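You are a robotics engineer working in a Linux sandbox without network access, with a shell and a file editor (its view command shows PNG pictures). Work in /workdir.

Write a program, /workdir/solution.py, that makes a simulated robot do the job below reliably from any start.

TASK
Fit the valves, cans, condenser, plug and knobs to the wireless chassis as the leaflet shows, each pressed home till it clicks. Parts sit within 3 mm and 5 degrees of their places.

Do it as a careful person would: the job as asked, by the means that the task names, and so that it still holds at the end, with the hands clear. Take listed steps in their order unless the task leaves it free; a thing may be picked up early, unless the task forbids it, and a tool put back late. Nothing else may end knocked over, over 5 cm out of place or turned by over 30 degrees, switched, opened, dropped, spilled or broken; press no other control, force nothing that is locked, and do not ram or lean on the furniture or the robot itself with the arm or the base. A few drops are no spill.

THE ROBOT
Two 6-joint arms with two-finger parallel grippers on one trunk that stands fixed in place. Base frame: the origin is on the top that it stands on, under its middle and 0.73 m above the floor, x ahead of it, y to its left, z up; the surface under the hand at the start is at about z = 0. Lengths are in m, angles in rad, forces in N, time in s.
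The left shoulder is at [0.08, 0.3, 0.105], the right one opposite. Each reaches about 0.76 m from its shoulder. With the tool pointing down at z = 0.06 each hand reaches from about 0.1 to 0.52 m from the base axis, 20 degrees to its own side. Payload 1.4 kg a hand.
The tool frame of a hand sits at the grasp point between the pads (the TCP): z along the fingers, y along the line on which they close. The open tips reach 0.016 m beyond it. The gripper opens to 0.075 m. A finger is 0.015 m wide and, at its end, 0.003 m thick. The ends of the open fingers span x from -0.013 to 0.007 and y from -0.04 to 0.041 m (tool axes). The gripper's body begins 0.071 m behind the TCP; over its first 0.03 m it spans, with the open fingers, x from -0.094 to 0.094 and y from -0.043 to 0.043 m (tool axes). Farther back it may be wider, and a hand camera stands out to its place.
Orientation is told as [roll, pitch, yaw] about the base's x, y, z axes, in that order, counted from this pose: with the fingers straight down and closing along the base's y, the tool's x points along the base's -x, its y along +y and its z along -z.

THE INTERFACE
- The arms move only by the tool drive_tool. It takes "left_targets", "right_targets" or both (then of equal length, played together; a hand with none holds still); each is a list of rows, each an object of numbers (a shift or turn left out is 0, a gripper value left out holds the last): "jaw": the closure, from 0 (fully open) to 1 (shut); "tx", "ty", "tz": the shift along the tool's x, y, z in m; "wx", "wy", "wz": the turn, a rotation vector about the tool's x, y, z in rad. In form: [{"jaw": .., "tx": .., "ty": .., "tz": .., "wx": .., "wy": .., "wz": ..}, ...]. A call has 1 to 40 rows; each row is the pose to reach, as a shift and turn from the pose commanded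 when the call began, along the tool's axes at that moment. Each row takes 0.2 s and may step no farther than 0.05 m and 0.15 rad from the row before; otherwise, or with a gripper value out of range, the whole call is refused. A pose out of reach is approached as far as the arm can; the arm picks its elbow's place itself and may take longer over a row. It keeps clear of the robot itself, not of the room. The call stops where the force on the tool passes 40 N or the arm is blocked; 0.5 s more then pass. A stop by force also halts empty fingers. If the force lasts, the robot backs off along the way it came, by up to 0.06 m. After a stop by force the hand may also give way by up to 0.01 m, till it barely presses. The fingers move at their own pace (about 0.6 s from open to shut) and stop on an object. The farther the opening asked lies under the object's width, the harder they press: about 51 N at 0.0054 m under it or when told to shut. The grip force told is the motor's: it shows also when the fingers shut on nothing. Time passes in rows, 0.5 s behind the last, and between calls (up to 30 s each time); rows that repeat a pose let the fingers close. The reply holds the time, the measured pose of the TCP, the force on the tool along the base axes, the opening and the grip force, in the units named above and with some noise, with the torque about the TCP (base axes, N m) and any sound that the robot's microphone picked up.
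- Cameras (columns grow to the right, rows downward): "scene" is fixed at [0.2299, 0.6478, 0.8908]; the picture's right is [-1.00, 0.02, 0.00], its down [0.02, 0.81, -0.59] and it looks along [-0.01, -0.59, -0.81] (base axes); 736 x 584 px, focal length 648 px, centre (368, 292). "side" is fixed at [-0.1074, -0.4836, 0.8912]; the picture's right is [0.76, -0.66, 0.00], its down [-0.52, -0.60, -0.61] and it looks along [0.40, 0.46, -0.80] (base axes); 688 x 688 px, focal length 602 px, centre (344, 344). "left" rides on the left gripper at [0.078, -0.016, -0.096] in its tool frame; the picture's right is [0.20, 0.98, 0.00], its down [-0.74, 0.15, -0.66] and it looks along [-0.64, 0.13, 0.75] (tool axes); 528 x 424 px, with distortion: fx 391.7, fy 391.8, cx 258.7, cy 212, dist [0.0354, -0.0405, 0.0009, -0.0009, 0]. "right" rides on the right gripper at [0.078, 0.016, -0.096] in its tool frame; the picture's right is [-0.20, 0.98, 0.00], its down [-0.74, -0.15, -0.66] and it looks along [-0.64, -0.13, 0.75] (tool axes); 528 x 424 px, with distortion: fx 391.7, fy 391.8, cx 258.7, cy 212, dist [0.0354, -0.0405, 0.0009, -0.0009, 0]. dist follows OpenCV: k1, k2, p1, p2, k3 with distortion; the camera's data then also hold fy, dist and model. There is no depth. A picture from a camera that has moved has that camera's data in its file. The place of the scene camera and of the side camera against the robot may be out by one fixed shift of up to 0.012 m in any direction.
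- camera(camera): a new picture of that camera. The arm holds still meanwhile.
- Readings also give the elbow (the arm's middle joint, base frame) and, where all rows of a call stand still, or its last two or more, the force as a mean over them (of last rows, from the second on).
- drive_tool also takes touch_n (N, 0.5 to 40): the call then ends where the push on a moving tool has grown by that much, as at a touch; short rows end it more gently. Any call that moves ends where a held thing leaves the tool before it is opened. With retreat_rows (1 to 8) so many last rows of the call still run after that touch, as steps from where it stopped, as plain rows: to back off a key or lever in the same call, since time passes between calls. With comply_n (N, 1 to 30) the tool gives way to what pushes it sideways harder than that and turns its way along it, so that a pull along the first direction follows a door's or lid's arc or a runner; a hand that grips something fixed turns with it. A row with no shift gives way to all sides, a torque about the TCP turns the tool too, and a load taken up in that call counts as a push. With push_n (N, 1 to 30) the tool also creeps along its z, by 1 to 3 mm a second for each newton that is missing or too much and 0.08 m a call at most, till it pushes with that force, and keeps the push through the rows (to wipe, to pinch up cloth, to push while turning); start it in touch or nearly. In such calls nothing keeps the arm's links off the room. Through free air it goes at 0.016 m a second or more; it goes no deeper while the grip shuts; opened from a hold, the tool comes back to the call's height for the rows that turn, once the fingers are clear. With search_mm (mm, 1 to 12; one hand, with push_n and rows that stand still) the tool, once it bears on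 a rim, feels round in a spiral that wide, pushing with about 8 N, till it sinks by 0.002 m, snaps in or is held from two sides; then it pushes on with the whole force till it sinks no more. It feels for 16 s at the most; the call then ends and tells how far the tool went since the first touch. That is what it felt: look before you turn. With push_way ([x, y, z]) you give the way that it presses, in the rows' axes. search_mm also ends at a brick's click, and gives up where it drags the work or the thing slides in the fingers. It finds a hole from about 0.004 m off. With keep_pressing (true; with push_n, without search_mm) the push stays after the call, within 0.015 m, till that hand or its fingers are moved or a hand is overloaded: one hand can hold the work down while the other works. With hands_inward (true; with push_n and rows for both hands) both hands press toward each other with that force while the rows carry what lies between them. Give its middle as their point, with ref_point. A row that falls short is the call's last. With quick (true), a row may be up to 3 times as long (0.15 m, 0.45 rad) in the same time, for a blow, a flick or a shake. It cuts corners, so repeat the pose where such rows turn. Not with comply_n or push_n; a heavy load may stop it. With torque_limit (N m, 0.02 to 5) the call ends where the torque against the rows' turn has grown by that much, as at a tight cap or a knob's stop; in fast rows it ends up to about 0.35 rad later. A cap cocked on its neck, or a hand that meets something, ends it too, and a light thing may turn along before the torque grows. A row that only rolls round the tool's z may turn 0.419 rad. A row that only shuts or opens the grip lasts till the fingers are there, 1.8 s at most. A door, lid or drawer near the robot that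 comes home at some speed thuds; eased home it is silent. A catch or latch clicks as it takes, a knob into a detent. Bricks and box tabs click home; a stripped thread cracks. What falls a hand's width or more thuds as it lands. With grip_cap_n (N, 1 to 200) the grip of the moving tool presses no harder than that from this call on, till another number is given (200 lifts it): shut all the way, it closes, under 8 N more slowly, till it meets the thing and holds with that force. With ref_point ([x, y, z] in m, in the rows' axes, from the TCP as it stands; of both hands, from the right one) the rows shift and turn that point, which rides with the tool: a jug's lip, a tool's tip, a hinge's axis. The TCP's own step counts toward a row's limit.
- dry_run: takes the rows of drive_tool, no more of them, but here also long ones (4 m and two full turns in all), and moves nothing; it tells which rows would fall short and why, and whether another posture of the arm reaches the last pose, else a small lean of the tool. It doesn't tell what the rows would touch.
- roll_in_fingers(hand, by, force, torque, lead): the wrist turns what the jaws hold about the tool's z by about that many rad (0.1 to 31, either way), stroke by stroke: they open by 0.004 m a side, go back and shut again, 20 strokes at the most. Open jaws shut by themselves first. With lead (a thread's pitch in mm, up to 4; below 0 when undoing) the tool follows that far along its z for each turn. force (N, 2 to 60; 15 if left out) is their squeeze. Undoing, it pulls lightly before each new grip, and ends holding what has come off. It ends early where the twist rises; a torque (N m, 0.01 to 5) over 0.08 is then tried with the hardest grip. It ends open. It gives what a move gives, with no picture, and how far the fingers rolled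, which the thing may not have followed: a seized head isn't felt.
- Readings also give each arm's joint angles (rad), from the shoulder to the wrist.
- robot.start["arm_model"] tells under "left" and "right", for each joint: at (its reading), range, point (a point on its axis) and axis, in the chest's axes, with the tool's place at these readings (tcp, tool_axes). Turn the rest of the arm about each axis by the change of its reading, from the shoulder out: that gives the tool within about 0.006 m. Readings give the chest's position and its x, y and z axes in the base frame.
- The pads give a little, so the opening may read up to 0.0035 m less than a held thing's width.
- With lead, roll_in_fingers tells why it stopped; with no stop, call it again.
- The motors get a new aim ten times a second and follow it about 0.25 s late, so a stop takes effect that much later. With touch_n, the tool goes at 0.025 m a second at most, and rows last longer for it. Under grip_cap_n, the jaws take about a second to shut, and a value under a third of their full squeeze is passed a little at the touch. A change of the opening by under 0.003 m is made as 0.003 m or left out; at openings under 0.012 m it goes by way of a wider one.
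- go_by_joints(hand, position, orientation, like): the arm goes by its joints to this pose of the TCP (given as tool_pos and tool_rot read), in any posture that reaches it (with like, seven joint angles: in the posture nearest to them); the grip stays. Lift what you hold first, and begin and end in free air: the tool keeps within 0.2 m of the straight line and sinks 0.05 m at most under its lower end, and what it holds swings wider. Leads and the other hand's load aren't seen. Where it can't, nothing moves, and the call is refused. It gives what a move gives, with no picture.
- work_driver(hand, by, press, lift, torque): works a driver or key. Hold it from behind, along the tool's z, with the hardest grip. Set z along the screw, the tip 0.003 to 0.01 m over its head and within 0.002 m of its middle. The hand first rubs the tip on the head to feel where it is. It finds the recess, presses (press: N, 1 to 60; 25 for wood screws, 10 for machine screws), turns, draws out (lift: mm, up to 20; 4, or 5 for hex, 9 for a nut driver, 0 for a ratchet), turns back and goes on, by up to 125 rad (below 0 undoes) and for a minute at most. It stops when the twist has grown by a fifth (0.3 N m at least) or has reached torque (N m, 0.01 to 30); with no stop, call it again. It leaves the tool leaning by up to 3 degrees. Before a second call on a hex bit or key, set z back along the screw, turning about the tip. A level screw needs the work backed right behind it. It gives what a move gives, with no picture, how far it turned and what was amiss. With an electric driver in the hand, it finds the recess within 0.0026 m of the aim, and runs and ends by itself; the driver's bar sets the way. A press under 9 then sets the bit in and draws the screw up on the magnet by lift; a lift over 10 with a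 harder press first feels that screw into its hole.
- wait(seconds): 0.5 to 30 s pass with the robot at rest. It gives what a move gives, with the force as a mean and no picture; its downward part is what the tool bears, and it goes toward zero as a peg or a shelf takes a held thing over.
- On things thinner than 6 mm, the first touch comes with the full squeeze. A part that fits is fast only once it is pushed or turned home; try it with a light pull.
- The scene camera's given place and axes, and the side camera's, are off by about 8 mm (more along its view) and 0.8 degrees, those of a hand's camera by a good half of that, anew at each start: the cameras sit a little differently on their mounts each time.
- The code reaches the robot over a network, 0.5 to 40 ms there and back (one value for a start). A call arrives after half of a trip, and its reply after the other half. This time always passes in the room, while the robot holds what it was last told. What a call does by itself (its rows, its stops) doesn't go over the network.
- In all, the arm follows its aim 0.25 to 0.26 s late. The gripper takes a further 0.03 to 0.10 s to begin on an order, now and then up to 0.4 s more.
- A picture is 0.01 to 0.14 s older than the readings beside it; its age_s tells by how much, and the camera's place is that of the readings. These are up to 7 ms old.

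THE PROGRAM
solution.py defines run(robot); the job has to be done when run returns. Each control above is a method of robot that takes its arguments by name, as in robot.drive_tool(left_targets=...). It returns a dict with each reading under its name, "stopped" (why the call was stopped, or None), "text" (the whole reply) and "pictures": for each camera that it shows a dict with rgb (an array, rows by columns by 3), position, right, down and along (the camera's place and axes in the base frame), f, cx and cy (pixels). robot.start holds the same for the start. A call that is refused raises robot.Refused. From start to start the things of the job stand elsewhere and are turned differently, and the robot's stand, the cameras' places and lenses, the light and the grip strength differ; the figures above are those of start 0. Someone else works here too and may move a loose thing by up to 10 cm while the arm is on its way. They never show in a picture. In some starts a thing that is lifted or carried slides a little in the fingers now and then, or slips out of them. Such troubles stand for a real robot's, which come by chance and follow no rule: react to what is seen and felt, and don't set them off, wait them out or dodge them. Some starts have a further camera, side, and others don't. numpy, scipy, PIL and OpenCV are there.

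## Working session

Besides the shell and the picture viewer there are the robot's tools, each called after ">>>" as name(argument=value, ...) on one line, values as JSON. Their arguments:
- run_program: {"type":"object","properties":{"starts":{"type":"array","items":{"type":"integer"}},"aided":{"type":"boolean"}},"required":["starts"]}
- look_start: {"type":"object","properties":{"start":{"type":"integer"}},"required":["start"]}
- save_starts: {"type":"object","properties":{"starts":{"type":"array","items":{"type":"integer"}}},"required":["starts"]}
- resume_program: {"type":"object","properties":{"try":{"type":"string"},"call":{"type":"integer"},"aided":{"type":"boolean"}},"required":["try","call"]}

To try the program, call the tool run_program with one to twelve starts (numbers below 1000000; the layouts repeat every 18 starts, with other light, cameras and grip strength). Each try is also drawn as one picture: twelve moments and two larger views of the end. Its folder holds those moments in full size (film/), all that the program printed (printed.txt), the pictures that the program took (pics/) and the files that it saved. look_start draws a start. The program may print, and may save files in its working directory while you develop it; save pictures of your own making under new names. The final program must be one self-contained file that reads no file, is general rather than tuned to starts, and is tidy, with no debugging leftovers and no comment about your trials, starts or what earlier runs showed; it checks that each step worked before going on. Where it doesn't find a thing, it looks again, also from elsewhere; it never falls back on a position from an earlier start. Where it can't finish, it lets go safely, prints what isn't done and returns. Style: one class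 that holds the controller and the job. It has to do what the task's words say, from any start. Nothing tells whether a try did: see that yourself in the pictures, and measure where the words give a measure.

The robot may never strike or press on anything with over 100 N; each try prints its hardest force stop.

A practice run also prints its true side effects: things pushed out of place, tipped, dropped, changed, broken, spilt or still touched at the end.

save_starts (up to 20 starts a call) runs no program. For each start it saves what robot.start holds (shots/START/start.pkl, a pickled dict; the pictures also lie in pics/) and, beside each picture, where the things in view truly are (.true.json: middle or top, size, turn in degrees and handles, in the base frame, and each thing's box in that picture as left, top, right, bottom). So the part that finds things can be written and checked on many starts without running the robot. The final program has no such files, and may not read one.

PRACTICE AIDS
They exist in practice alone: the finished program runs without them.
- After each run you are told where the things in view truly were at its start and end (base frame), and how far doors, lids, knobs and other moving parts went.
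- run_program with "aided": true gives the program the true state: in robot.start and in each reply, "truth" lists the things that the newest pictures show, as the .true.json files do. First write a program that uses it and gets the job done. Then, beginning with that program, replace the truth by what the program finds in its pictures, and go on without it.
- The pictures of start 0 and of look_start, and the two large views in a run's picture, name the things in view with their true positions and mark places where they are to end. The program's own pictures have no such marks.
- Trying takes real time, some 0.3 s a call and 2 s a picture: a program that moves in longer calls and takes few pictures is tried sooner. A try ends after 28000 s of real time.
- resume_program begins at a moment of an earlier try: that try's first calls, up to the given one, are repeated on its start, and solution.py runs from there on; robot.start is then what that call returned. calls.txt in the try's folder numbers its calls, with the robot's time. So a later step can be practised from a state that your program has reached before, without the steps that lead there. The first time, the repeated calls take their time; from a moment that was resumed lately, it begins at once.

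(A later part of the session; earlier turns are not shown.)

```bash
cd /workdir; cat src/b_vision.py src/b_xgrips.py
```

```text
# ---- Pictures. A thing is a shape at a pose; a view is a picture with its camera ----

COARSE = 3   # colours and depths are kept for squares of so many pixels


def straighten(picture):
    """The lens and the undistorted picture, as square roots so that edges in shade count too."""
    lens = np.array([[picture["f"], 0, picture["cx"]], [0, picture["fy"], picture["cy"]], [0, 0, 1]])
    maps = cv2.initUndistortRectifyMap(lens, np.array(picture["dist"]), None, lens, picture["rgb"].shape[1::-1],
                                       cv2.CV_32FC1)
    tone = np.sqrt(picture["rgb"].astype(np.float32) / 255 + 0.01)
    tone = cv2.remap(tone, *maps, cv2.INTER_LINEAR, borderMode=cv2.BORDER_REPLICATE)
    return lens, cv2.GaussianBlur(tone, (0, 0), 0.5)


def project(view, points):
    local = (points - view.camera[:3, 3]) @ view.camera[:3, :3]
    return local[..., :2] / np.maximum(local[..., 2:], 0.01) * view.lens.diagonal()[:2] + view.lens[:2, 2]


def rays_of(view, rows, columns):
    """The rays through coarse pixels, each as long as it takes to get a metre deeper."""
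    pixels = COARSE * np.c_[columns, rows] + (COARSE - 1) / 2
    return np.c_[(pixels - view.lens[:2, 2]) / view.lens.diagonal()[:2], np.ones(len(rows))] @ view.camera[:3, :3].T


def solids_of(pieces, pose):
    """Each piece as its faces and a ball round it, in the base's frame."""
    back = inverse(pose)
    return [(each.faces @ back, pose[:3, :3] @ each.centre + pose[:3, 3], norm(each.half)) for each in pieces]


def solids_in(things):
    return [solid for thing in things for solid in solids_of(thing.shape.pieces, thing.pose)]


def ball_solids(balls):
    ways = unit(np.array([way for way in itertools.product((-1, 0, 1), repeat=3) if any(way)], float))
    return [(np.c_[ways, -ways @ ball[:3] - ball[3]], ball[:3], 1.15 * ball[3]) for ball in balls]


def in_front_of(thing, view, solids):
    """The solids that may hide some of a thing."""
    eye = view.camera[:3, 3]
    offsets = np.array([place(thing.pose, thing.shape.bounds.centre)[0]] + [centre for _, centre, _ in solids]) - eye
    radii, ranges = np.array([norm(thing.shape.bounds.half) + 0.015] + [radius for *_, radius in solids]), norm(offsets)
    spans = np.where(radii < ranges, np.arcsin(np.minimum(radii / ranges, 1)), np.pi)
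    apart = np.arccos(np.clip(unit(offsets) @ unit(offsets[0]), -1, 1))
    near = (apart < spans + spans[0]) & (ranges - radii < ranges[0] + radii[0])
    return [solids[k] for k in np.flatnonzero(near[1:])]


def first_hit(eye, rays, solids):
    """After how many of its own lengths each ray first meets a solid, and which one."""
    reach, which, ways = np.full(len(rays), np.inf), np.full(len(rays), -1), unit(rays)
    for index, (faces, centre, radius) in enumerate(solids):
        offset = centre - eye
        tangent = offset @ offset - radius ** 2
        near = np.flatnonzero(ways @ offset > (np.sqrt(tangent) if tangent > 0 else -1))
        if len(near):
            slope = rays[near] @ faces[:, :3].T + 1e-12
            crossing = -(faces[:, :3] @ eye + faces[:, 3] + 0.0004) / slope
            enter = np.where(slope < 0, crossing, 0).max(1)
            hit = (enter < np.where(slope > 0, crossing, np.inf).min(1)) & (enter < reach[near])
            reach[near[hit]], which[near[hit]] = enter[hit], index
    return reach, which


def shows(view, points):
    """Whether points lie in the picture and before any of the robot."""
    pixels, depths = project(view, points), (points - view.camera[:3, 3]) @ view.camera[:3, 2]
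    column, row = np.moveaxis(np.int32(np.clip(pixels / COARSE, 0, np.subtract(view.depth.shape[::-1], 1))), -1, 0)
    inside = ((pixels > 4) & (pixels < np.subtract(view.tone.shape[1::-1], 4))).all(-1)
    return inside & (depths > 0.02) & (depths < view.depth[row, column])


def outline(view, shape, pose, solids=(), spacing=3.0):
    """The points of a thing's outlines and edges that the view shows, their pixels and normals."""
    eye, ahead = view.camera[:3, 3], view.camera[:3, 2]
    points, ways = [place(pose, shape.edges[:, :3])], [shape.edges[:, 3:] @ pose[:3, :3].T]
    for each in shape.pieces:
        corners = place(pose, each.corners)
        if each.outlined and ((corners - eye) @ ahead).min() > 0.02:
            pixels = project(view, corners)
            start = cv2.convexHull(pixels.astype(np.float32), returnPoints=False)[:, 0]
            end = np.roll(start, -1)
            run = np.r_[0, np.cumsum(norm(pixels[end] - pixels[start]) + 1e-9)]
            at = np.arange(0.5, run[-1], spacing)
            side = np.searchsorted(run, at) - 1
            ways.append(corners[end[side]] - corners[start[side]])
            points.append(corners[start[side]] + ways[-1] * ((at - run[side]) / np.diff(run)[side])[:, None])
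    points, ways = np.vstack(points), unit(np.vstack(ways))
    shown = shows(view, points)
    shown[shown] = first_hit(eye, points[shown] - eye, [*solids, *solids_of(shape.pieces, pose)])[0] >= 1
    points, ways = points[shown], ways[shown]
    pixels = project(view, points)
    return points, pixels, unit(project(view, points + 1e-4 * ways) - pixels)[:, ::-1] * (1, -1)


def edges_across(view, pixels, normals, reach):
    """The offsets and strengths of the picture's edges along each normal."""
    steps, colours = np.arange(-reach - 1, reach + 1.01, 0.5), 0
    for aside in (-1.2, 0, 1.2):
        line = (pixels + aside * normals[:, ::-1] * (1, -1))[:, None] + steps[:, None] * normals[:, None]
        colours = colours + cv2.remap(view.tone, line.astype(np.float32), None, cv2.INTER_LINEAR,
                                      borderMode=cv2.BORDER_REPLICATE)
    change = norm(colours[:, 3:] - colours[:, :-3]) / 4.5
    before, here, after = change[:, :-2], change[:, 1:-1], change[:, 2:]
    peak = (here > before) & (here >= after) & (here > 0.006)
    offsets = steps[1:-4] + 0.75 + 0.25 * (before - after) / np.minimum(before - 2 * here + after, -1e-9)
    strengths = peak * here ** 2 / (here ** 2 + 0.02 ** 2)
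    best = np.argsort(-strengths, axis=1)[:, :max(4, int(reach))]
    return np.take_along_axis(offsets * peak, best, 1), np.take_along_axis(strengths, best, 1)


def fit(views, thing, pivot, spread, blurs=(5, 3, 2, 1.5), play=(0.0007, 0.003), others=(), firm=np.zeros(3)):
    """Moves a thing till its outlines lie on the pictures' edges.

    It shifts along and turns about the pivot's axes, as far as the spread makes likely, and less along
    firm (a way divided by its spread). Each view may disagree with the rest by some play. The match
    is the share of the outline that was found.
    """
    back, slack = inverse(pivot), np.diag(np.repeat(play, 3) ** 2)
    prior, move, own = np.diag(1 / np.array(spread, float) ** 2), np.zeros(6), np.zeros((len(views), 6))
    prior[:3, :3] += np.outer(firm @ pivot[:3, :3], firm @ pivot[:3, :3])
    solids = solids_in(others)
    blockers = [in_front_of(thing, view, solids) for view in views]
    for blur in blurs:
        traces = []
        for view, solids, at in zip(views, blockers, own):
            points, pixels, normals = outline(view, thing.shape, pivot @ from_vector(at) @ back @ thing.pose, solids)
            if len(points) < 8:
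                points, pixels, normals = np.zeros((1, 3)), np.full((1, 2), -99.0), np.zeros((1, 2))
            local = place(inverse(view.camera), points)
            pull = np.c_[normals, -(normals * local[:, :2]).sum(1) / local[:, 2]] * view.lens[0, 0] / local[:, 2:]
            pull = pull @ view.camera[:3, :3].T @ pivot[:3, :3]
            slopes = np.c_[pull, np.cross(place(back, points) - at[:3], pull)]
            offsets, strengths = edges_across(view, pixels, normals, 3 * blur)
            traces.append((slopes, offsets + (slopes @ at)[:, None], strengths))
        for _ in range(6):
            sums, found = [], []
            for (slopes, offsets, strengths), at in zip(traces, own):
                weights = strengths * np.exp(-0.5 * ((offsets - (slopes @ at)[:, None]) / blur) ** 2)
                total = weights.sum(1)
                found.append(total / (total + 0.25))
                weighted = slopes.T * found[-1] / (1 + blur ** 2)
                sums.append((weighted @ slopes, weighted @ ((weights * offsets).sum(1) / (total + 1e-12))))
            damped = [np.linalg.solve(np.eye(6) + matrix @ slack, np.c_[matrix, vector]) for matrix, vector in sums]
            move = np.linalg.solve(prior + sum(damped)[:, :6], sum(damped)[:, 6])
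            own = np.array([move + slack @ (both[:, 6] - both[:, :6] @ move) for both in damped])
    found = np.concatenate(found)
    return Record(shape=thing.shape, pose=pivot @ from_vector(move) @ back @ thing.pose, match=found.mean() / 0.8,
                  count=len(found), information=sum(damped)[:, :6])


def edge_ways(tone, blur):
    """The way that edges run at each pixel, as cosine and sine of twice their normal's angle."""
    across, down = cv2.Sobel(tone, -1, 1, 0) / 8, cv2.Sobel(tone, -1, 0, 1) / 8
    xx, xy, yy = (across * across).sum(2), (across * down).sum(2), (down * down).sum(2)
    return cv2.GaussianBlur(np.dstack([xx - yy, 2 * xy]) / (xx + yy + 0.015 ** 2)[..., None], (0, 0), blur)


def slide_onto(view, thing, reach):
    """A thing's pose, swung about the camera till its outlines lie about on the picture's edges."""
    _, pixels, normals = outline(view, thing.shape, thing.pose, spacing=6)
    margin = reach + 40
    ways, centre, best = np.pad(edge_ways(view.tone, 2), ((margin, margin),) * 2 + ((0, 0),)), view.lens[:2, 2], None
    for roll in np.radians(np.arange(-6, 7, 2)) * reach / 50:
        rolled = turn("z", roll)[:2, :2]
        spots = np.round((pixels - centre) @ rolled.T + centre).astype(int) + margin
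        score = np.zeros((reach + 1, reach + 1), np.float32)
        for (x, y), (u, v) in zip(spots, normals @ rolled.T):
            score += ways[y - reach:y + reach + 1:2, x - reach:x + reach + 1:2] @ np.float32([u * u - v * v, 2 * u * v])
        if best is None or score.max() > best[0]:
            row, column = np.unravel_index(score.argmax(), score.shape)
            best = score.max(), roll, np.array([2 * row - reach, reach - 2 * column]) / view.lens[0, 0]
    return view.camera @ from_vector(np.r_[0, 0, 0, -best[2], 0]) @ turn("z", best[1]) @ inverse(view.camera) @ thing.pose


# ---- Grips. A grip is the tool's pose in the part's frame ----

SWEEP = 0.003        # the least that each finger stands off a part before it closes
APPROACH = 0.055     # the hand comes to a grip in a straight line from so far back
LIFT = 0.05
PASSING_COST, ASIDE_COST = 1.5, 6
GUESSED, SEEN, FELT = 0.003, 0.001, 0.0001             # how well a part's distance from the camera is known
TOUCH, PRESSES = 6, (11, 15, 18, 21, 24, 27, 30, 33)   # N


def tightness(gap, wanted, least):
    """A cost that grows as a gap falls under what is wanted, and has no end under the least."""
    return np.where(gap < least, np.inf, np.maximum(1 - gap / wanted, 0) ** 2)


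def repeat_costs(hand, part, tools):
    """A cost for poses of the tool like those that have been tried with this part."""
    return sum(1.5 * np.exp(-(norm(to_vector(inverse(tool) @ tools) * np.repeat((1, 0.04), 3)) / 0.015) ** 2)
               for tried_hand, tool in part.tried if tried_hand == hand)


def batches(chosen):
    """The indices of the chosen ones, a thousand at a time."""
    indices = np.flatnonzero(chosen)
    return [indices[first:first + 1000] for first in range(0, len(indices), 1000)]


def judge_grips(shape, poses):
    """The opening of each grip, and a cost for how little of the part the pads hold."""
    heights = np.arange(0.5, shape.length / MM, 1.0)
    halves = MM * np.array([np.interp(heights, *np.transpose(side)[::-1]) for side in shape.sides])
    halves = halves[(np.abs(poses[:, 0, 1]) > 0.7) * (len(halves) - 1)]
    x, _, z = np.moveaxis(place(inverse(poses), MM * heights[:, None] * (0, 0, 1)), -1, 0)
    back, front, _ = finger_section(z)
    inset = np.minimum(np.minimum(x - back, front - x), FINGER[-1, 0] - z)
    half = (halves * (inset > -0.002)).max(1)
    held = ((inset > 0.0015) & (x > -0.012) & (z > -0.018) & (halves > half[:, None] - 0.0005)).sum(1)
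    palm = np.min([gap_to(each, place(inverse(poses), part_balls(shape)[:, :3])).min(-1) for each in PALM], 0)
    lengthwise = np.abs(poses[:, 2, 1]) > 0.7
    return (np.where(lengthwise, shape.length, 2 * half),
            np.where(lengthwise, 1.5, 2 * tightness(held * (half > 0), 18, 5)) + tightness(palm, 0.015, 0.006))


@functools.cache
def grips_of(name):
    """All sound grips of a part, but for its spin. Slant is the angle between tool and part, nought from the top."""
    shape = SHAPES[name]
    height, slant, depth, spin = grid(np.arange(0.002, shape.length, 0.003 if shape.length < 0.04 else 0.005),
                                      np.radians(np.arange(-180, 180, 10)), (0, -0.004, -0.008, -0.011),
                                      np.pi / 2 * np.arange(len(shape.sides)))
    poses = shift(z=height) @ turn("z", spin) @ DOWN @ turn("y", -slant) @ shift(z=depth)
    sound = np.isfinite(judge_grips(shape, poses)[1]) & ((np.abs(np.sin(slant)) > 0.4) | (depth == 0) | (shape.length < 0.04))
    side, depth = grid((-1, 1), (0, -0.005, -0.01) if shape.round and shape.length < 0.065 else [])
    by_the_ends = shift(z=shape.length / 2) @ turn("x", side * np.pi / 2) @ shift(z=depth)
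    return grip_table(shape, np.vstack([poses[sound], by_the_ends]))


def grip_table(shape, poses):
    widths, costs = judge_grips(shape, poses)
    slants = np.where(np.abs(poses[:, 2, 1]) > 0.7, np.pi, np.arctan2(-poses[:, 2, 0], -poses[:, 2, 2]))
    return Record(poses=poses, widths=widths, costs=costs, slants=slants)


def spins_of(shape, count):
    """Turns about a part's axis that leave it as it was."""
    return turn("z", circle_of(count if shape.round else 2))


def spread_out(grips, costs, count):
    """The cheapest grips that differ from each other."""
    marks, costs, chosen = place(grips.poses, np.array([(0, 0, 0), (0.02, 0, -0.03)])), costs.copy(), []
    while len(chosen) < count and np.isfinite(costs.min()):
        chosen.append(costs.argmin())
        apart = norm(marks - marks[chosen[-1]]).max(1)
        costs += np.where(apart < 0.003, np.inf, 0.5 * np.exp(-(apart / 0.012) ** 2))
    return np.array(chosen, int)


def gap_in_passing(giver, first, second, first_widths, second_widths):
    """The least gap between two grippers with these poses in one frame."""
    gaps = []
    for hand, pose, own, other in ((giver, inverse(second) @ first, first_widths, second_widths),
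                                   (OTHER[giver], inverse(first) @ second, second_widths, first_widths)):
        balls = [place_balls(pose, each) for each in (finger_balls(own, FINE_MARKS, SWEEP), palm_balls(hand)[::2])]
        gaps.append(gap_to_gripper(np.float32(np.concatenate(balls, -2)), np.float32(other), SWEEP))
    return np.minimum(*gaps)
```

```bash
cd /workdir; cat src/c_motion.py
```

```text
class Trouble(Exception):
    """A step didn't go as planned; the job looks round and tries again."""


class Assembler:
    """Drives both arms and does the job."""

    def __init__(self, robot):
        self.robot, self.random = robot, np.random.default_rng(0)
        self.arms = {hand: Record(
            joints=None, aim=None, aim_known=False, lag=np.zeros(6), friction=np.ones(6),
            mount=inverse(tool_reading(robot.start, hand)) @ camera_pose(robot.start["pictures"][hand]),
            errors=np.zeros(18), cast_odds=[], opening=FULL_OPENING, part=None, grip=None) for hand in SIDES}
        self.stands = {hand: Record(shape=ARM_FOOT, pose=arm_base(hand)) for hand in SIDES}
        self.pole = Record(shape=CAMERA_POLE, pose=np.eye(4))
        self.fixtures = {name: Record(name=name, shape=shape, pose=None, hand=None) for name, shape in FIXTURES.items()}
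        self.parts = [Record(name=step.name, shape=SHAPES[step.name], pose=None, last_seen=None, hand=None,
                             rating=0.0, votes=0.0, tried=[]) for step in STEPS]
        self.chassis, self.sightings, self.clutter, self.clicks = self.fixtures["chassis"], [], None, 0
        self.chassis_doubted, self.undone = False, list(STEPS)
        self.note(robot.start)

    # ---- Where the arms are. Errors: joint offsets, the camera's mount, the arm's stand ----

    def note(self, reply):
        self.reply = reply
        heard = str(reply.get("heard"))
        self.clicks += heard.count("snap") + heard.count("click") - heard.count("pop")
        for hand, arm in self.arms.items():
            arm.opening = reply[hand + "_opening"]
            self.note_pose(hand, tool_reading(reply, hand))

    def note_pose(self, hand, reading):
        arm, joints = self.arms[hand], solve_joints(inverse(arm_base(hand)) @ reading)[0]
        if arm.joints is not None:
            moved = joints - arm.joints
            arm.lag = np.clip(arm.lag - moved * (np.abs(moved) > 0.0015), -PLAY, PLAY)
        arm.joints = joints
        if arm.part:
            arm.part.pose = self.tool(hand) @ inverse(arm.grip)

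    def frames(self, hand, joints, errors=None):
        errors = self.arms[hand].errors if errors is None else errors
        base = arm_base(hand) @ from_vector(errors[12:])
        return [base @ frame for frame in arm_frames(joints + errors[:6])]

    def tool(self, hand):
        return self.frames(hand, self.arms[hand].joints + self.arms[hand].lag)[3]

    def camera(self, hand, joints, errors=None):
        errors = self.arms[hand].errors if errors is None else errors
        return self.frames(hand, joints, errors)[3] @ self.arms[hand].mount @ from_vector(errors[6:12])

    def joints_for(self, hand, tools):
        """The joints that put the tool there, and how far they stay from their limits."""
        errors = self.arms[hand].errors
        joints, margin = solve_joints(inverse(arm_base(hand) @ from_vector(errors[12:])) @ tools)
        joints = joints - errors[:6]
        return joints, np.minimum(margin, np.minimum(joints - JOINT_LOW, JOINT_HIGH - joints).min(-1))

    # ---- Room ----

    def things(self, but=()):
        return [thing for thing in [*self.fixtures.values(), *self.parts]
                if thing.pose is not None and not thing.hand and not any(thing is other for other in but)]

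    def gap_to_things(self, balls, things):
        """The least gap between each set of balls and the table or any of the things."""
        centres, radii = balls[..., :3].reshape(-1, 3), balls[..., 3].ravel()
        gaps = np.minimum(centres[:, 2] - radii, FAR)
        for thing in things:
            tall = place(thing.pose, thing.shape.bounds.centre + thing.shape.bounds.half * CORNERS)
            low, high = tall.min(0) - FAR - 0.04, tall.max(0) + FAR + 0.04
            near = np.flatnonzero((centres[:, 2] < high[2]) & (centres[:, 1] > low[1]) & (centres[:, 1] < high[1]))
            local = place(inverse(thing.pose), centres[near])
            close = gap_to(thing.shape.bounds, local) - radii[near] < gaps[near]
            near, local = near[close], local[close]
            for each in thing.shape.pieces if len(near) else ():
                gaps[near] = np.minimum(gaps[near], gap_to(each, local) - radii[near])
        return gaps.reshape(balls.shape[:-1]).min(-1)

    def hand_balls(self, hand, opening=None):
        """The gripper in the tool's frame; as it is now, with what it holds, if no opening is given."""
        arm = self.arms[hand]
        balls = [finger_balls(arm.opening if opening is None else opening), palm_balls(hand)]
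        if opening is None and arm.part:
            balls.append(place_balls(inverse(arm.grip), part_balls(arm.part.shape)))
        return np.vstack(balls)

    def arm_balls(self, hand, joints, hand_balls):
        return [place_balls(frame, balls) for frame, balls in zip(self.frames(hand, joints), LINK_BALLS + [hand_balls])]

    def own_room(self, hand, joints):
        """The gap between the gripper and the robot's body, less what the robot keeps free by itself."""
        upper, *_, gripper = self.arm_balls(hand, joints, self.hand_balls(hand, FULL_OPENING)[::2])
        gaps = [(gap_to(each, place(inverse(body.pose), gripper[..., :3])) - gripper[..., 3]).min(-1)
                for body in (self.stands[hand], self.pole) for each in body.shape.pieces]
        return np.min([gap_between(gripper, upper), *gaps], 0) - 0.012

    def room(self, hand, joints, hand_balls, things, other_joints=None):
        """The least gap that the arm leaves to the things, to itself and to the other arm, for each posture."""
        upper, fore, wrist, gripper = self.arm_balls(hand, joints, hand_balls)
        moving = np.concatenate([upper[..., 4:, :], fore, wrist, gripper], -2)
        gap = self.gap_to_things(moving, things + [self.pole, self.stands[OTHER[hand]]])
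        gap = np.min([gap, self.gap_to_things(gripper, [self.stands[hand]]), self.own_room(hand, joints)], 0)
        if other_joints is not None:
            other = np.vstack(self.arm_balls(OTHER[hand], other_joints, self.hand_balls(OTHER[hand])))
            middle = moving[..., :3].mean(-2)
            other = other[cdist(other[:, :3], middle.reshape(-1, 3)).min(1) < 0.45]
            if len(other):
                gap = np.minimum(gap, gap_between(moving, other))
        return gap

    def free_room(self, hand, joints):
        """The room for the arm as it is now. Till the table is surveyed, it keeps high and back."""
        balls = self.hand_balls(hand)
        gap = self.room(hand, joints, balls, self.things(), self.arms[OTHER[hand]].joints)
        x, y, z, radius = np.moveaxis(np.concatenate(self.arm_balls(hand, joints, balls)[1:], -2), -1, 0)
        if self.fixtures["leaflet"].pose is None:
            gap = np.minimum(gap, (0.87 * (0.44 - x) + 0.5 * z - radius).min(-1))
        return np.minimum(gap, self.gap_to_clutter(np.stack([x, y, z, radius], -1)))

    def gap_to_clutter(self, balls):
        """The least gap between each set of balls and whatever else lies on the table."""
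        if self.clutter is None:
            return (balls[..., 2] - balls[..., 3]).min(-1) - 0.1
        index = np.clip(np.round((balls[..., :3] - FIRST_CELL) / CELL), 0, np.subtract(CELLS, 1)).astype(int)
        outside = np.maximum(norm(balls[..., :3] - FIRST_CELL - CELL * index) - CELL, 0)
        gaps = self.clutter[tuple(np.moveaxis(index, -1, 0))]
        return (np.where(gaps > 0, np.hypot(gaps, outside), gaps + outside) - balls[..., 3]).min(-1)

    # ---- Moves ----

    def drive(self, hand, aims, opening=None, pace=1.0):
        """Leads the motors through these aims, in rows as short as they need to be."""
        arm, rows = self.arms[hand], []
        for start, end in zip([arm.aim, *aims], aims):
            tools = arm_frames(np.linspace(start, end, 9))[3]
            steps = to_vector(inverse(tools[:-1]) @ tools[1:])
            length = 8 * max(norm(steps[:, :3]).max() / 0.045, norm(steps[:, 3:]).max() / 0.135)
            rows += list(np.linspace(start, end, 2 + int(length / pace))[1:])
        jaw = {} if opening is None else {"jaw": float(np.clip(1 - opening / FULL_OPENING, 0, 1))}
        for first in range(0, len(rows), 20):
            chunk = np.array(rows[first:first + 20])
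            steps = to_vector(inverse(arm_frames(arm.aim)[3]) @ arm_frames(chunk)[3]).tolist()
            targets = [dict(zip(("tx", "ty", "tz", "wx", "wy", "wz"), step), **jaw) for step in steps]
            self.note(self.robot.drive_tool(**{hand + "_targets": targets}))
            arm.aim = chunk[-1]
            if self.reply["stopped"] or "out of reach" in self.reply["text"]:
                reason = self.reply["stopped"] or "a pose was out of reach"
                self.reset_aim(hand)
                raise Trouble(reason)
            if arm.part and arm.opening < 0.004:
                raise Trouble(f"the {arm.part.name} slipped out")

    def reset_aim(self, hand):
        """Rows count from the pose last commanded, which a stop leaves unknown; this commands a known one."""
        arm = self.arms[hand]
        arm.aim, arm.aim_known = arm.joints, False
        pose = arm_base(hand) @ arm_frames(arm.aim)[3]
        try:
            self.note(self.robot.go_by_joints(
                hand=hand, position=pose[:3, 3].tolist(), like=self.reply[hand + "_joint angles"],
                orientation=Rotation.from_matrix(pose[:3, :3] @ DOWN[:3, :3]).as_euler("xyz").tolist()))
            arm.aim_known = not self.reply["stopped"]
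        except self.robot.Refused:
            pass

    def route(self, hand, goal):
        """Postures that lead to the goal through free air, or None."""
        start = self.arms[hand].joints
        tight = self.free_room(hand, np.array([start, goal]))
        nodes, checked = np.array([start, goal]), {}
        for scatter in (0, 0.25, 0.5, 0.8):
            if scatter:
                ends = np.array([start, goal, (start + goal) / 2, rest_posture(hand)])
                extra = np.repeat(ends, 40, 0) + self.random.normal(0, scatter, (160, 6)) * (0.6, 0.6, 0.6, 1, 1, 1)
                extra = np.clip(extra, JOINT_LOW + 0.1, JOINT_HIGH - 0.08)
                extra = extra[solve_joints(arm_frames(extra)[3])[1] > 0.05]
                nodes = np.vstack([nodes, extra[self.free_room(hand, extra) > 1.5 * BERTH]])
            costs = cdist(nodes * JOINT_REACH, nodes * JOINT_REACH) + 0.02
            for (i, j), clear in checked.items():
                costs[i, j] *= clear
            for _ in range(120):
                before = dijkstra(costs, indices=0, return_predecessors=True)[1]
                if before[1] < 0:
                    break
                chain = [1]
                while chain[0]:
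                    chain.insert(0, before[chain[0]])
                for i, j in zip(chain, chain[1:]):
                    if (i, j) not in checked:
                        checked[i, j] = self.is_clear(hand, nodes[i], nodes[j], [start, goal], tight)
                    if not checked[i, j]:
                        costs[i, j] = 0
                        break
                else:
                    return nodes[chain[1:]]
        return None

    def is_clear(self, hand, start, end, ends, tight):
        """Whether a straight way keeps its berth; near ends that have less, it needs no more than they have."""
        way = np.linspace(start, end, 3 + int(np.abs(end - start) @ JOINT_REACH / 0.02))
        needed = np.minimum(tight, BERTH) - 0.002 + 0.1 * np.abs(way[:, None] - ends) @ JOINT_REACH
        return bool((self.free_room(hand, way) >= np.minimum(needed.min(1), BERTH)).all())

    def travel(self, hand, goal):
        route = self.route(hand, goal)
        if route is None:
            raise Trouble(f"no free way for the {hand} arm")
        self.follow(hand, route)

    def follow(self, hand, route):
        """Goes along a route, easing into each of its postures."""
        arm, aims = self.arms[hand], []
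        for start, end in zip([arm.joints, *route], route):
            lead = self.lead(hand, end, np.clip((end - start) / 0.02, -1, 1))
            last = max(0.0, 1 - 0.03 / (np.abs(end - start) @ JOINT_REACH + 1e-9))
            aims += [start + lead, start + last * (end - start) + lead, end + lead, end + lead]
        self.drive(hand, aims, pace=0.8)
        if not arm.aim_known:
            self.reset_aim(hand)

    def way_out(self, hand, tool, ways):
        """The nearest pose in free air that lies along one of these straight ways from a pose of the tool."""
        lengths = np.arange(0, 0.125, 0.01)
        tools = shift(*np.moveaxis(unit(np.array(ways))[:, None] * lengths[:, None], -1, 0)) @ tool
        joints, margin = self.joints_for(hand, tools)
        room = self.free_room(hand, joints)
        worth = np.minimum(room, BERTH + 0.004) + 2 * np.minimum.accumulate(np.minimum(room, BERTH), 1) - 0.01 * lengths
        worth[:, 1:][np.minimum.accumulate(margin[:, 1:], 1) < 0.03] = -np.inf
        return tools.reshape(-1, 4, 4)[worth.argmax()]

    def approach(self, hand, tool, ways):
        """Travels to free air near a pose, then comes in along one of these ways out."""
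        self.travel(hand, self.joints_for(hand, self.way_out(hand, tool, ways))[0])
        self.slide(hand, tool)

    def back_out(self, hand):
        """Draws the hand out into free air: at first upward if it holds a part, else backward."""
        back = -self.tool(hand)[:3, 2]
        for ways in ([UP if self.arms[hand].part else back], [UP, UP + back, back]):
            self.slide(hand, self.way_out(hand, self.tool(hand), ways))

    def park(self, hand):
        if np.abs(self.arms[hand].joints - rest_posture(hand)).max() > 0.06:
            self.travel(hand, rest_posture(hand))

    def lead(self, hand, joints, ways):
        """How far beyond these joints the motors must aim, for each to get there moving its way."""
        loads = loads_on(joints)
        return ways * (FRICTION + LOAD_FRICTION * np.abs(loads)) * self.arms[hand].friction + 0.0004 * loads

    def force_leads(self, hand, joints, grips):
        """How far beyond these joints the motors must aim, for each newton along x, y and z at a held part's foot."""
        feet = (self.frames(hand, probed(joints))[3] @ inverse(grips)[..., None, :, :])[..., :3, 3]
        return (feet[..., 1:, :] - feet[..., :1, :]) / 1e-5 / STIFFNESS[:, None]

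    def press_lead(self, hand, force):
        """The lead that presses the held part down, and as little aside as the wrist's strength allows."""
        leads = self.force_leads(hand, self.arms[hand].joints, self.arms[hand].grip)
        excess = (-force * leads[:, 2] - np.clip(-force * leads[:, 2], -LEAD_LIMITS, LEAD_LIMITS))[3:5]
        return leads @ np.r_[np.clip(np.linalg.pinv(leads[3:5, :2]) @ -excess, -5, 5), -force]

    def steps_to(self, hand, tool):
        """Joint steps to a near pose. Each joint that moves lands a little off, so no more move than is worth it."""
        arm = self.arms[hand]
        points = self.frames(hand, probed(arm.joints))[3] @ (inverse(arm.grip) if arm.part else np.eye(4))
        slopes = (to_vector(inverse(points[0]) @ points[1:]) / 1e-5 * (1, 1, 0.5, 0.06, 0.06, 0.04)).T
        miss = slopes @ (self.joints_for(hand, tool)[0] - arm.joints - arm.lag)
        steps = JOINT_SETS * (np.linalg.pinv(slopes * JOINT_SETS[:, None]) @ miss)
        return steps[np.argmin(norm(steps @ slopes.T - miss) ** 2 + JOINT_SETS @ (SCATTER * norm(slopes.T)) ** 2)]

    def nudge(self, hand, steps=np.zeros(6), force=0.0):
        """Moves some joints a little and eases the others, pressing the held part down with that force."""
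        arm, ways = self.arms[hand], np.sign(steps)
        goal = arm.joints + np.abs(ways) * arm.lag + steps + ways * PLAY
        aim = goal + self.lead(hand, goal, ways) + (self.press_lead(hand, force) if force else 0)
        self.drive(hand, [(arm.aim + aim) / 2, aim, aim], pace=0.4)
        return ways * (goal - arm.joints)

    def settle(self, hand, tool, within=0.001, tries=4, free=True):
        """Brings the tool, or the foot of the part in it, close to a near pose. In free air it learns the friction."""
        arm = self.arms[hand]
        point = inverse(arm.grip) if arm.part else np.eye(4)
        for _ in range(tries):
            miss, steps = to_vector(inverse(tool @ point) @ self.tool(hand) @ point), self.steps_to(hand, tool)
            if not steps.any() or norm(miss[:3] * (1, 1, 0.6)) < within and norm(miss[3:]) < 18 * within:
                return
            short = self.nudge(hand, steps)
            arm.friction = np.clip(arm.friction + 8 * free * np.clip(short, -0.005, 0.005), 0.4, 2.5)

    def slide(self, hand, tool, step=0.008):
        """Moves the tool along a straight line."""
        start = self.tool(hand)
        way = to_vector(inverse(start) @ tool)
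        length = max(norm(way[:3]), 0.15 * norm(way[3:]))
        if length < 0.003:
            return
        joints, margin = self.joints_for(hand, start @ from_vector(np.linspace(0, 1, 2 + int(length / step))[:, None] * way))
        if margin[1:].min() < min(margin[0], 0) - 0.005:
            raise Trouble("a straight move leaves the arm's reach")
        rate = np.clip(np.diff(joints, axis=0) / 0.0007, -1, 1)
        lead = self.lead(hand, joints[1:], rate) + rate * PLAY
        aims = [joints[0] + lead[0], *(joints[1:] + lead), joints[-1] + lead[-1]]
        self.drive(hand, np.clip(aims, JOINT_LOW - 0.03, JOINT_HIGH + 0.03))

    def set_jaws(self, hand, opening):
        self.drive(hand, [self.arms[hand].aim] * 4, opening)
```

```bash
cd /workdir; cat src/d_scene.py
```

```text
    # ---- Looking ----

    def look(self, hand):
        picture = self.robot.camera(camera=hand)["pictures"][hand]
        self.note_pose(hand, camera_pose(picture) @ inverse(self.arms[hand].mount))
        return self.view_of(hand, picture, {name: (arm.joints + arm.lag, arm.opening) for name, arm in self.arms.items()})

    def view_of(self, hand, picture, postures):
        """The first few pictures of a camera also tell its colour cast."""
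        lens, tone = straighten(picture)
        height, width = np.array(tone.shape[:2]) // COARSE
        shades = shade_of(tone[:height * COARSE, :width * COARSE].reshape(height, COARSE, width, COARSE, 3).mean((1, 3)))
        odds = self.arms[hand].cast_odds
        if len(odds) < 6:
            odds.append(colour_odds(np.float32(shades[2:height // 2:9, 4::9].reshape(-1, 3) - CASTS[:, None])).max(-1).sum(-1))
        likeness = likeness_of(shades - CASTS[sum(odds).argmax()])
        return self.locate(Record(hand=hand, lens=lens, tone=tone, likeness=likeness, postures=postures))

    def locate(self, view):
        """Gives a view its camera's pose and the depth of the robot in it, by the latest calibration."""
        view.camera, solids = self.camera(view.hand, view.postures[view.hand][0]), []
        for hand, (joints, opening) in view.postures.items():
            balls = self.arm_balls(hand, joints, palm_balls(hand))
            solids += solids_of(finger_pieces(opening), self.frames(hand, joints)[3])
            solids += ball_solids(np.vstack(balls[:2] if hand == view.hand else balls))
            solids += solids_of(ARM_FOOT.pieces, self.stands[hand].pose)
        height, width = view.likeness.shape[:2]
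        depth = first_hit(view.camera[:3, 3], rays_of(view, *grid(np.arange(height), np.arange(width))), solids)[0]
        view.depth = cv2.erode(np.float32(depth).reshape(height, width), np.ones((3, 3)), borderType=cv2.BORDER_REPLICATE)
        view.depth[int(0.88 * height):] = 0   # the lowest rows show the gripper's own body
        return view

    def survey(self, hand, spots, count, distances=(0.22, 0.34), lowest=0.8, hiding=()):
        """Yields views that together show the spots from several sides, none looking flatter than lowest."""
        self.park(OTHER[hand])
        arm, tries = self.arms[hand], 12000
        heading, roll = self.random.uniform(-np.pi, np.pi, (2, tries))
        aimed = shift(*spots[self.random.integers(len(spots), size=tries)].T) @ turn("z", heading)
        aimed = aimed @ turn("y", np.pi / 2 + self.random.uniform(lowest, np.pi / 2, tries)) @ turn("z", roll)
        cameras = aimed @ shift(z=-self.random.uniform(*distances, tries)) @ turn("x", -0.17)
        joints, margin = self.joints_for(hand, cameras @ inverse(arm.mount))
        chosen = np.flatnonzero((margin > 0.08) & (np.abs(joints[:, 4]) < 1.2))[:500]
        chosen = chosen[self.free_room(hand, joints[chosen]) > 1.25 * BERTH] if len(chosen) else chosen
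        joints, local = joints[chosen], place(inverse(cameras[chosen]), spots)
        across, down = np.moveaxis(local[..., :2] / np.maximum(local[..., 2:], 0.01), -1, 0)
        shown = (np.abs(across) < 0.58) & (down > -0.46) & (down < np.where(np.abs(across) < 0.14, 0.3, -0.06))
        eyes, solids = cameras[chosen, :3, 3], solids_in(hiding)
        shown &= np.array([first_hit(spot, eyes - spot, solids)[0] > 1 for spot in spots]).T
        worth = shown * np.minimum(distances[0] / norm(local), 1)
        rays, fresh, novel = unit(spots - eyes[:, None]), np.ones(worth.shape), np.ones(len(joints))
        while count and novel.any():
            gain = (worth * fresh).sum(1) * novel * np.exp(-0.25 * np.abs(joints - arm.joints) @ JOINT_REACH)
            best = np.argmax(gain + 1e-9 * novel)
            novel *= 1 - np.exp(-(norm(joints - joints[best]) / 0.9) ** 2)
            route = self.route(hand, joints[best])
            if route is not None:
                self.follow(hand, route)
                fresh *= 1 - worth[best] * (0.4 + 0.6 * np.exp(-(norm(rays - rays[best]) / 0.4) ** 2))
                count -= 1
                yield self.look(hand)

    # ---- Calibration on the chassis and the boards ----

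    def fit_fixture(self, view, fixture, reach=0):
        """Where one view shows a fixture, seeking it that many pixels off, or None."""
        if fixture.pose is None or len(outline(view, fixture.shape, fixture.pose)[0]) < 100:
            return None
        guess = Record(shape=fixture.shape, pose=slide_onto(view, fixture, reach) if reach else fixture.pose)
        found = fit([view], guess, view.camera @ SIGHTING_POINT, np.repeat((0.01, 0.04) if reach else (0.004, 0.015), 3),
                    (5, 4, 3, 2, 1.5), (0.0004, 0.002),
                    self.things(but=[fixture]) + [part for part in self.parts if part.hand])
        return found if found.match > 0.75 and found.count > 80 else None

    def sight(self, view, fixture, reach=0):
        """Keeps where the camera was against a fixture, if the view shows it."""
        found = self.fit_fixture(view, fixture, reach)
        if found:
            self.sightings.append(Record(hand=view.hand, name=fixture.name, joints=view.postures[view.hand][0],
                                         seen=inverse(found.pose) @ view.camera @ SIGHTING_POINT,
                                         weight=np.linalg.cholesky(found.information + 1e-3 * np.eye(6)).T))
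        return found is not None

    def calibrate(self):
        """Finds the arms' errors and the fixtures' places that best explain all sightings."""
        names = list(dict.fromkeys(each.name for each in self.sightings))
        poses, groups = np.array([self.fixtures[name].pose for name in names]), []
        for index, hand in enumerate(SIDES):
            rows = [(names.index(each.name), each.joints, each.seen, each.weight) for each in self.sightings if each.hand == hand]
            groups += [(hand, slice(18 * index, 18 * index + 18), *map(np.array, zip(*rows)))] if rows else []

        def moved(values):
            x, y, heading = values[36:].reshape(-1, 3).T
            return poses @ shift(x, y) @ turn("z", heading)

        def misfits(values):
            result = [values[:36] / np.tile(ERROR_SPREAD, 2), values[36:] / 0.1]
            for hand, errors, which, joints, seen, weight in groups:
                miss = inverse(moved(values)[which] @ seen) @ self.camera(hand, joints, values[errors]) @ SIGHTING_POINT
                result.append((weight @ to_vector(miss)[..., None]).ravel())
            return np.concatenate(result)

        start = np.r_[self.arms["left"].errors, self.arms["right"].errors, np.zeros(3 * len(names))]
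        values = least_squares(misfits, start, loss="soft_l1", f_scale=2.5, x_scale=0.01, max_nfev=30).x
        self.arms["left"].errors, self.arms["right"].errors = values[:18], values[18:36]
        for name, pose in zip(names, moved(values)):
            self.fixtures[name].pose = pose

    # ---- Finding things ----

    def find_fixture(self, fixture, views, cells):
        """Seeks a fixture that stands on the table, and notes its pose if its edges fit."""
        shape, best, slope = fixture.shape, None, LEAFLET_SLOPE * (fixture.name == "leaflet")
        x, y, heading = (self.random.uniform(*bounds, 30000) for bounds in BOUNDS[fixture.name])
        poses = shift(x, y) @ turn("z", heading) @ turn("x", slope)
        for pose in search(cells, LEAFLET_FOOT if slope else shape, poses, (0.006, 0.006, 0, 0, 0, 0.04), self.random,
                           6 if slope else 3, shape.bounds.half * CORNERS, 1):
            guess = Record(shape=shape, pose=pose)
            if len(views) == 1:
                guess.pose = slide_onto(views[0], guess, 30)
            loose = 0.03 if len(views) == 1 else 0.005
            found = fit(views, guess, origin_of(pose), (0.01, 0.01, loose / 3, loose, loose, 0.05), (8, 6, 4, 3, 2, 1.5),
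                        others=self.things(but=[fixture]))
            if found.count > 300 and (best is None or found.match > best.match):
                best = found
        if best is None or best.match < (0.6 if "board" in fixture.name else 0.85):
            return False
        fixture.pose = best.pose if slope else on_table(best.pose)
        return True

    def fit_part(self, views, shape, pose, others, blurs=(6, 4, 3, 2, 1.3), spread=(0.005, 0.15), most=10):
        """Fits a resting part in the nearest views that show it, and rates the fit by its edges and colours."""
        middle = pose @ shift(z=shape.length / 2)
        depths = [(middle[:3, 3] - view.camera[:3, 3]) @ view.camera[:3, 2] for view in views]
        views = [views[k] for k in np.argsort(depths) if 0.04 < depths[k] < 0.45 and shows(views[k], middle[:3, 3])]
        if not views:
            return Record(shape=shape, pose=pose, rating=0.0, count=0)
        others = [other for other in others if gap_to(other.shape.bounds, place(inverse(other.pose), middle[:3, 3])) < 0.12]
        spread = np.repeat(spread, 3) * (1, 1, 1, 1, 1, 1e-3 if shape.round else 1)
        found = fit(views[:most], Record(shape=shape, pose=pose), middle, spread, blurs, others=others)
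        colour, around = colour_match(views[:most], found, others)
        found.rating = (0.5 * found.match + 0.25 * colour + 0.3 * min(around, 0.8)) * found.count / (found.count + 10)
        found.rating -= min(20 * max(abs(self.height_over_ground(found)) - 0.003, 0), 0.15)
        return found

    def height_over_ground(self, part):
        """How far a part floats over the table, a board or the deck; below nought if it is sunk into one."""
        corners = place(part.pose, np.vstack([each.corners for each in part.shape.pieces]))
        corners = np.vstack([corners, (corners + corners[::-1]) / 2, (corners + np.roll(corners, 32, 0)) / 2])
        grounds = [each for each in self.fixtures.values() if each.name != "leaflet" and each.pose is not None]
        return min([corners[:, 2].min()] + [gap_to(each.shape.pieces[0], place(inverse(each.pose), corners)).min()
                                            for each in grounds])

    def offers_for(self, shape, views, cells, known, count):
        """Fits of a shape at the places that have its colours, each the best of many ways to lie or stand."""
        looks = cells.colours[..., :11, [each.colour for each in shape.pieces]].sum(-1) * (cells.seen[..., :11] > 0.8)
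        odds = np.float64(looks.ravel()) ** 2 + 1e-12
        spots = np.unravel_index(self.random.choice(odds.size, 30000, p=odds / odds.sum()), looks.shape)
        stances, middle = stances_of(shape), shift(z=shape.length / 2)
        poses = shift(*(FIRST_CELL + CELL * np.transpose(spots)).T) @ self.random.choice(stances, 30000)
        poses = search(cells, shape, poses, (0.004, 0.004, 0.003, 0.1, 0.1, 0.15), self.random, 6 * count, middle[None, :3, 3], 1.6)

        def best_of(guesses, most):
            rough = [self.fit_part(views, shape, guess, known, (6, 4, 2.5), (0.005, 0.25), 4) for guess in guesses]
            return [self.fit_part(views, shape, each.pose, known) for each in sorted(rough, key=lambda each: -each.rating)[:most]]

        tried = [np.zeros(3)]
        for pose in [each.pose for each in best_of(poses, count) if each.rating > 0.6] + list(poses[:count - 2]):
            if norm(tried - (pose @ middle)[:3, 3]).min() > 0.012:
                tried.append((pose @ middle)[:3, 3])
                best = max(best_of([pose, *origin_of(pose @ middle) @ stances], 3), key=lambda each: each.rating)
                yield self.polish(views, best, known) if best.rating > 0.65 else best

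    def polish(self, views, found, others, margin=0.0):
        """A fit may have caught on an edge beside the right one, so it is tried again from poses near by."""
        middle = shift(z=found.shape.length / 2)
        steps = [np.eye(4), DOWN, shift(z=0.007), shift(z=-0.007), *turn("x", [0.4, -0.4]), *turn("y", [0.4, -0.4])]
        steps = steps[:4] if found.shape.length > 0.04 else steps
        trials = [self.fit_part(views, found.shape, found.pose @ middle @ step @ inverse(middle), others, (4, 2.5, 1.7, 1.3))
                  for step in steps]
        return max([found, *trials], key=lambda each: each.rating + margin * (each is found))

    def find_parts(self, views):
        """Seeks the lost parts anywhere that the views show. The best fit is taken first, and so on."""
        for count, least in ((2, 0.84), (4, 0.8), (6, 0.76)):
            known, lost = self.things(), [part.name for part in self.parts if part.pose is None]
            if not lost:
                return
            cells = gather(views, known)
            offers = [(name, offer) for name in dict.fromkeys(lost)
                      for offer in self.offers_for(SHAPES[name], views, cells, known, count * lost.count(name))]
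            for name, offer in sorted(offers, key=lambda each: -each[1].rating):
                wanted = [part for part in self.parts if part.name == name and part.pose is None]
                middle = place_balls(offer.pose, np.array([(*offer.shape.bounds.centre, 0)]))
                if wanted and offer.rating > least and self.gap_to_things(middle, self.things()) > 0.002:
                    self.accept(wanted[0], offer, views)

    def accept(self, part, found, views):
        """Takes a fit as the part's place, set down on what it rests on."""
        part.votes *= 0 if part.pose is None else np.sign(part.pose[:3, 2] @ found.pose[:3, 2])
        height = self.height_over_ground(found)
        part.pose, part.rating = shift(z=-height * (height < 0.003)) @ found.pose, found.rating
        self.tell_ends(part, views, part.pose)

    def lose(self, part):
        if part.hand:
            self.arms[part.hand].part = None
        part.last_seen, part.pose, part.hand = part.pose[:2, 3], None, None

    def tell_ends(self, part, views, seen):
        """Turns a can, which these views show at that pose, end for end if its dot says so. Tells whether it did."""
        if part.name == "can":
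            part.votes += sum(dot_votes(view, seen, solids_in(self.things(but=[part]))) for view in views)
        if part.votes >= 0:
            return False
        part.pose, part.votes = part.pose @ shift(z=part.shape.length) @ DOWN, -part.votes
        if part.hand:
            self.arms[part.hand].grip = inverse(part.pose) @ self.tool(part.hand)
        return True

    def map_clutter(self, views):
        """Notes how far each cell is from the heaps of cells through which nothing known shows."""
        cells = gather(views, self.things())
        filled = ndimage.binary_opening((cells.seen > 0.5) & (cells.colours[..., 0] < 0.15), np.ones((3, 3, 2)))
        filled &= np.cumsum((cells.seen > 0.5) & ~filled, axis=2) < 5
        filled[..., 12:] = False
        self.clutter = CELL * (ndimage.distance_transform_edt(~filled) - ndimage.distance_transform_edt(filled))

    # ---- Surveys ----

    def learn_arm(self, hand):
        """Calibrates an arm on the chassis, which is first sought if need be. Gives the views that it took."""
        views = []
        for view in self.survey(hand, MIDDLE_SPOTS, 10, (0.3, 0.36), 0.9):
            views.append(view)
            if self.chassis.pose is not None or self.find_fixture(self.chassis, [view], gather([view], [])):
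                if self.sight(view, self.chassis, 50):
                    self.calibrate()
            if sum(each.hand == hand for each in self.sightings) == 2:
                break
        else:
            raise Trouble("the chassis wasn't found")
        for view in self.survey(hand, place(self.chassis.pose, DECK_SPOTS), 6, (0.16, 0.28), 0.55):
            views.append(view)
            if self.sight(view, self.chassis, 24):
                self.calibrate()
        return views

    def survey_table(self):
        """Finds the chassis, the boards, the leaflet, the parts and whatever else lies about."""
        views = []
        for hand in SIDES:
            views += self.learn_arm(hand)
            views += self.survey(hand, LEAFLET_SPOTS, 2, (0.35, 0.5), 0.1)
            views += self.survey(hand, TABLE_SPOTS[SIDES[hand] * TABLE_SPOTS[:, 1] > 0.1], 9)
        for view in views:
            self.locate(view)
        for hand in ("left", "right", None):
            cells = gather(views, self.things())
            for fixture in self.fixtures.values():
                if fixture.pose is None:
                    self.find_fixture(fixture, views, cells)
            if hand is None or self.fixtures["leaflet"].pose is not None:
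                break
            views += self.survey(hand, LEAFLET_SPOTS, 3, (0.3, 0.45), 0.3)
        self.find_parts(views)
        self.sightings = []
        for view, fixture in itertools.product(views, self.fixtures.values()):
            if fixture.name != "leaflet":
                self.sight(view, fixture)
        self.calibrate()
        for view in views:
            self.locate(view)
        for part in self.parts:
            self.refit(views, [part])
        for hand in SIDES:
            if any(part.pose is None for part in self.parts):
                seen = gather(views, self.things()).seen[(*np.int32((TABLE_SPOTS - FIRST_CELL) / CELL).T,)]
                own = np.flatnonzero(SIDES[hand] * TABLE_SPOTS[:, 1] > 0)
                views += self.survey(hand, TABLE_SPOTS[own[np.argsort(seen[own])[:len(own) // 2]]], 5, lowest=0.7)
        self.find_parts(views)
        self.map_clutter(views)

    def refit(self, views, parts):
        """Fits parts anew, the first in any case and the others if these views are no worse. What is gone is lost."""
        for part in parts:
            if part.pose is not None and not part.hand:
                others = self.things(but=[part])
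                found = self.fit_part(views, part.shape, part.pose, others)
                if found.count > 80:
                    found = self.polish(views, found, others, 0.025)
                    if found.rating > (0.72 if part is parts[0] else part.rating - 0.02):
                        self.accept(part, found, views)
                    elif part is parts[0] or found.rating < 0.62:
                        self.lose(part)

    def inspect(self, part):
        """Looks at a part and its neighbours from close by."""
        middle = (part.pose @ shift(z=part.shape.length / 2))[:3, 3]
        spots = place(part.pose, np.outer((0, 0.5, 1), part.shape.length * UP)) + 0.004 * UP
        views = list(self.survey("left" if middle[1] > 0 else "right", spots, 3, (0.15, 0.22), 0.6, self.things(but=[part])))
        self.refit(views, [part] + [other for other in self.things(but=[part, *self.fixtures.values()])
                                    if norm(other.pose[:3, 3] - middle) < 0.12])

    def seek(self, part):
        """Looks for a lost part round its last place, then all over the table, keeping high meanwhile."""
        clutter, self.clutter, views = self.clutter, None, []
        try:
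            for reach in (0.13, 0.26, 2) if part.last_seen is not None else [2]:
                spots = TABLE_SPOTS[norm(TABLE_SPOTS[:, :2] - (0 if part.last_seen is None else part.last_seen)) < reach]
                for hand, side in SIDES.items():
                    own = spots[side * spots[:, 1] > 0]
                    if len(own) > len(spots) / 6:
                        views += self.survey(hand, own, 3 + len(own) // 14, lowest=0.7)
                self.refit(views, [part] + self.parts)
                self.find_parts(views)
                if part.pose is not None:
                    return
        finally:
            self.clutter = clutter
        raise Trouble(f"the {part.name} wasn't found")

    def find_chassis_again(self, hand):
        """Makes sure of the chassis's place, in case it has been moved."""
        for view in self.survey(hand, (place(self.chassis.pose, DECK_SPOTS) + MIDDLE_SPOTS.mean(0)) / 2, 6, (0.3, 0.36), 0.9):
            if self.fit_fixture(view, self.chassis) or self.find_fixture(self.chassis, [view], gather([view], [])):
                self.see_chassis(view)
                self.chassis_doubted = False
                return

    def see_chassis(self, view):
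        """Where a view shows the chassis, which is noted if it has shifted."""
        found = self.fit_fixture(view, self.chassis) or self.fit_fixture(view, self.chassis, 30)
        if not found:
            held = solids_in([part for part in self.parts if part.hand])
            self.chassis_doubted = len(outline(view, self.chassis.shape, self.chassis.pose, held)[0]) > 200
            if self.chassis_doubted:
                raise Trouble("the chassis isn't where it was")
            return self.chassis.pose
        if norm(place(found.pose, DECK_SPOTS) - place(self.chassis.pose, DECK_SPOTS)).mean() > 0.005:
            self.chassis.pose = on_table(found.pose)
        return found.pose

    def see_part(self, view, part, pose, pivot, spread, depth):
        """Where one view shows a part that is about at this pose.

        It may stray from there about the pivot's axes by the spread, but only by depth along the line of sight.
        """
        others, best, ray = self.things(but=[part]), None, unit(pivot[:3, 3] - view.camera[:3, 3])
        steps = np.vstack([np.zeros(6), 2 * np.diag(spread), -2 * np.diag(spread)])
        steps[:, :3] -= np.outer(steps[:, :3] @ (ray @ pivot[:3, :3]), ray @ pivot[:3, :3])
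        for step in steps[np.r_[True, np.tile(np.array(spread) > np.repeat((0.0015, 0.04), 3), 2)]]:
            guess = Record(shape=part.shape, pose=pivot @ from_vector(step) @ inverse(pivot) @ pose)
            found = fit([view], guess, pivot, spread, (7, 5, 3.5, 2.5, 1.7, 1.3), (0.0002, 0.001), others, ray / depth)
            found.rating = 0.7 * found.match + 0.3 * colour_match([view], found, others)[0]
            if best is None or found.rating > best.rating + 0.03:
                best = found
            if best.rating > 0.9:
                break
        self.seen = best
        if best.rating < 0.55:
            raise Trouble(f"the {part.name} isn't where it was")
        return best.pose
```

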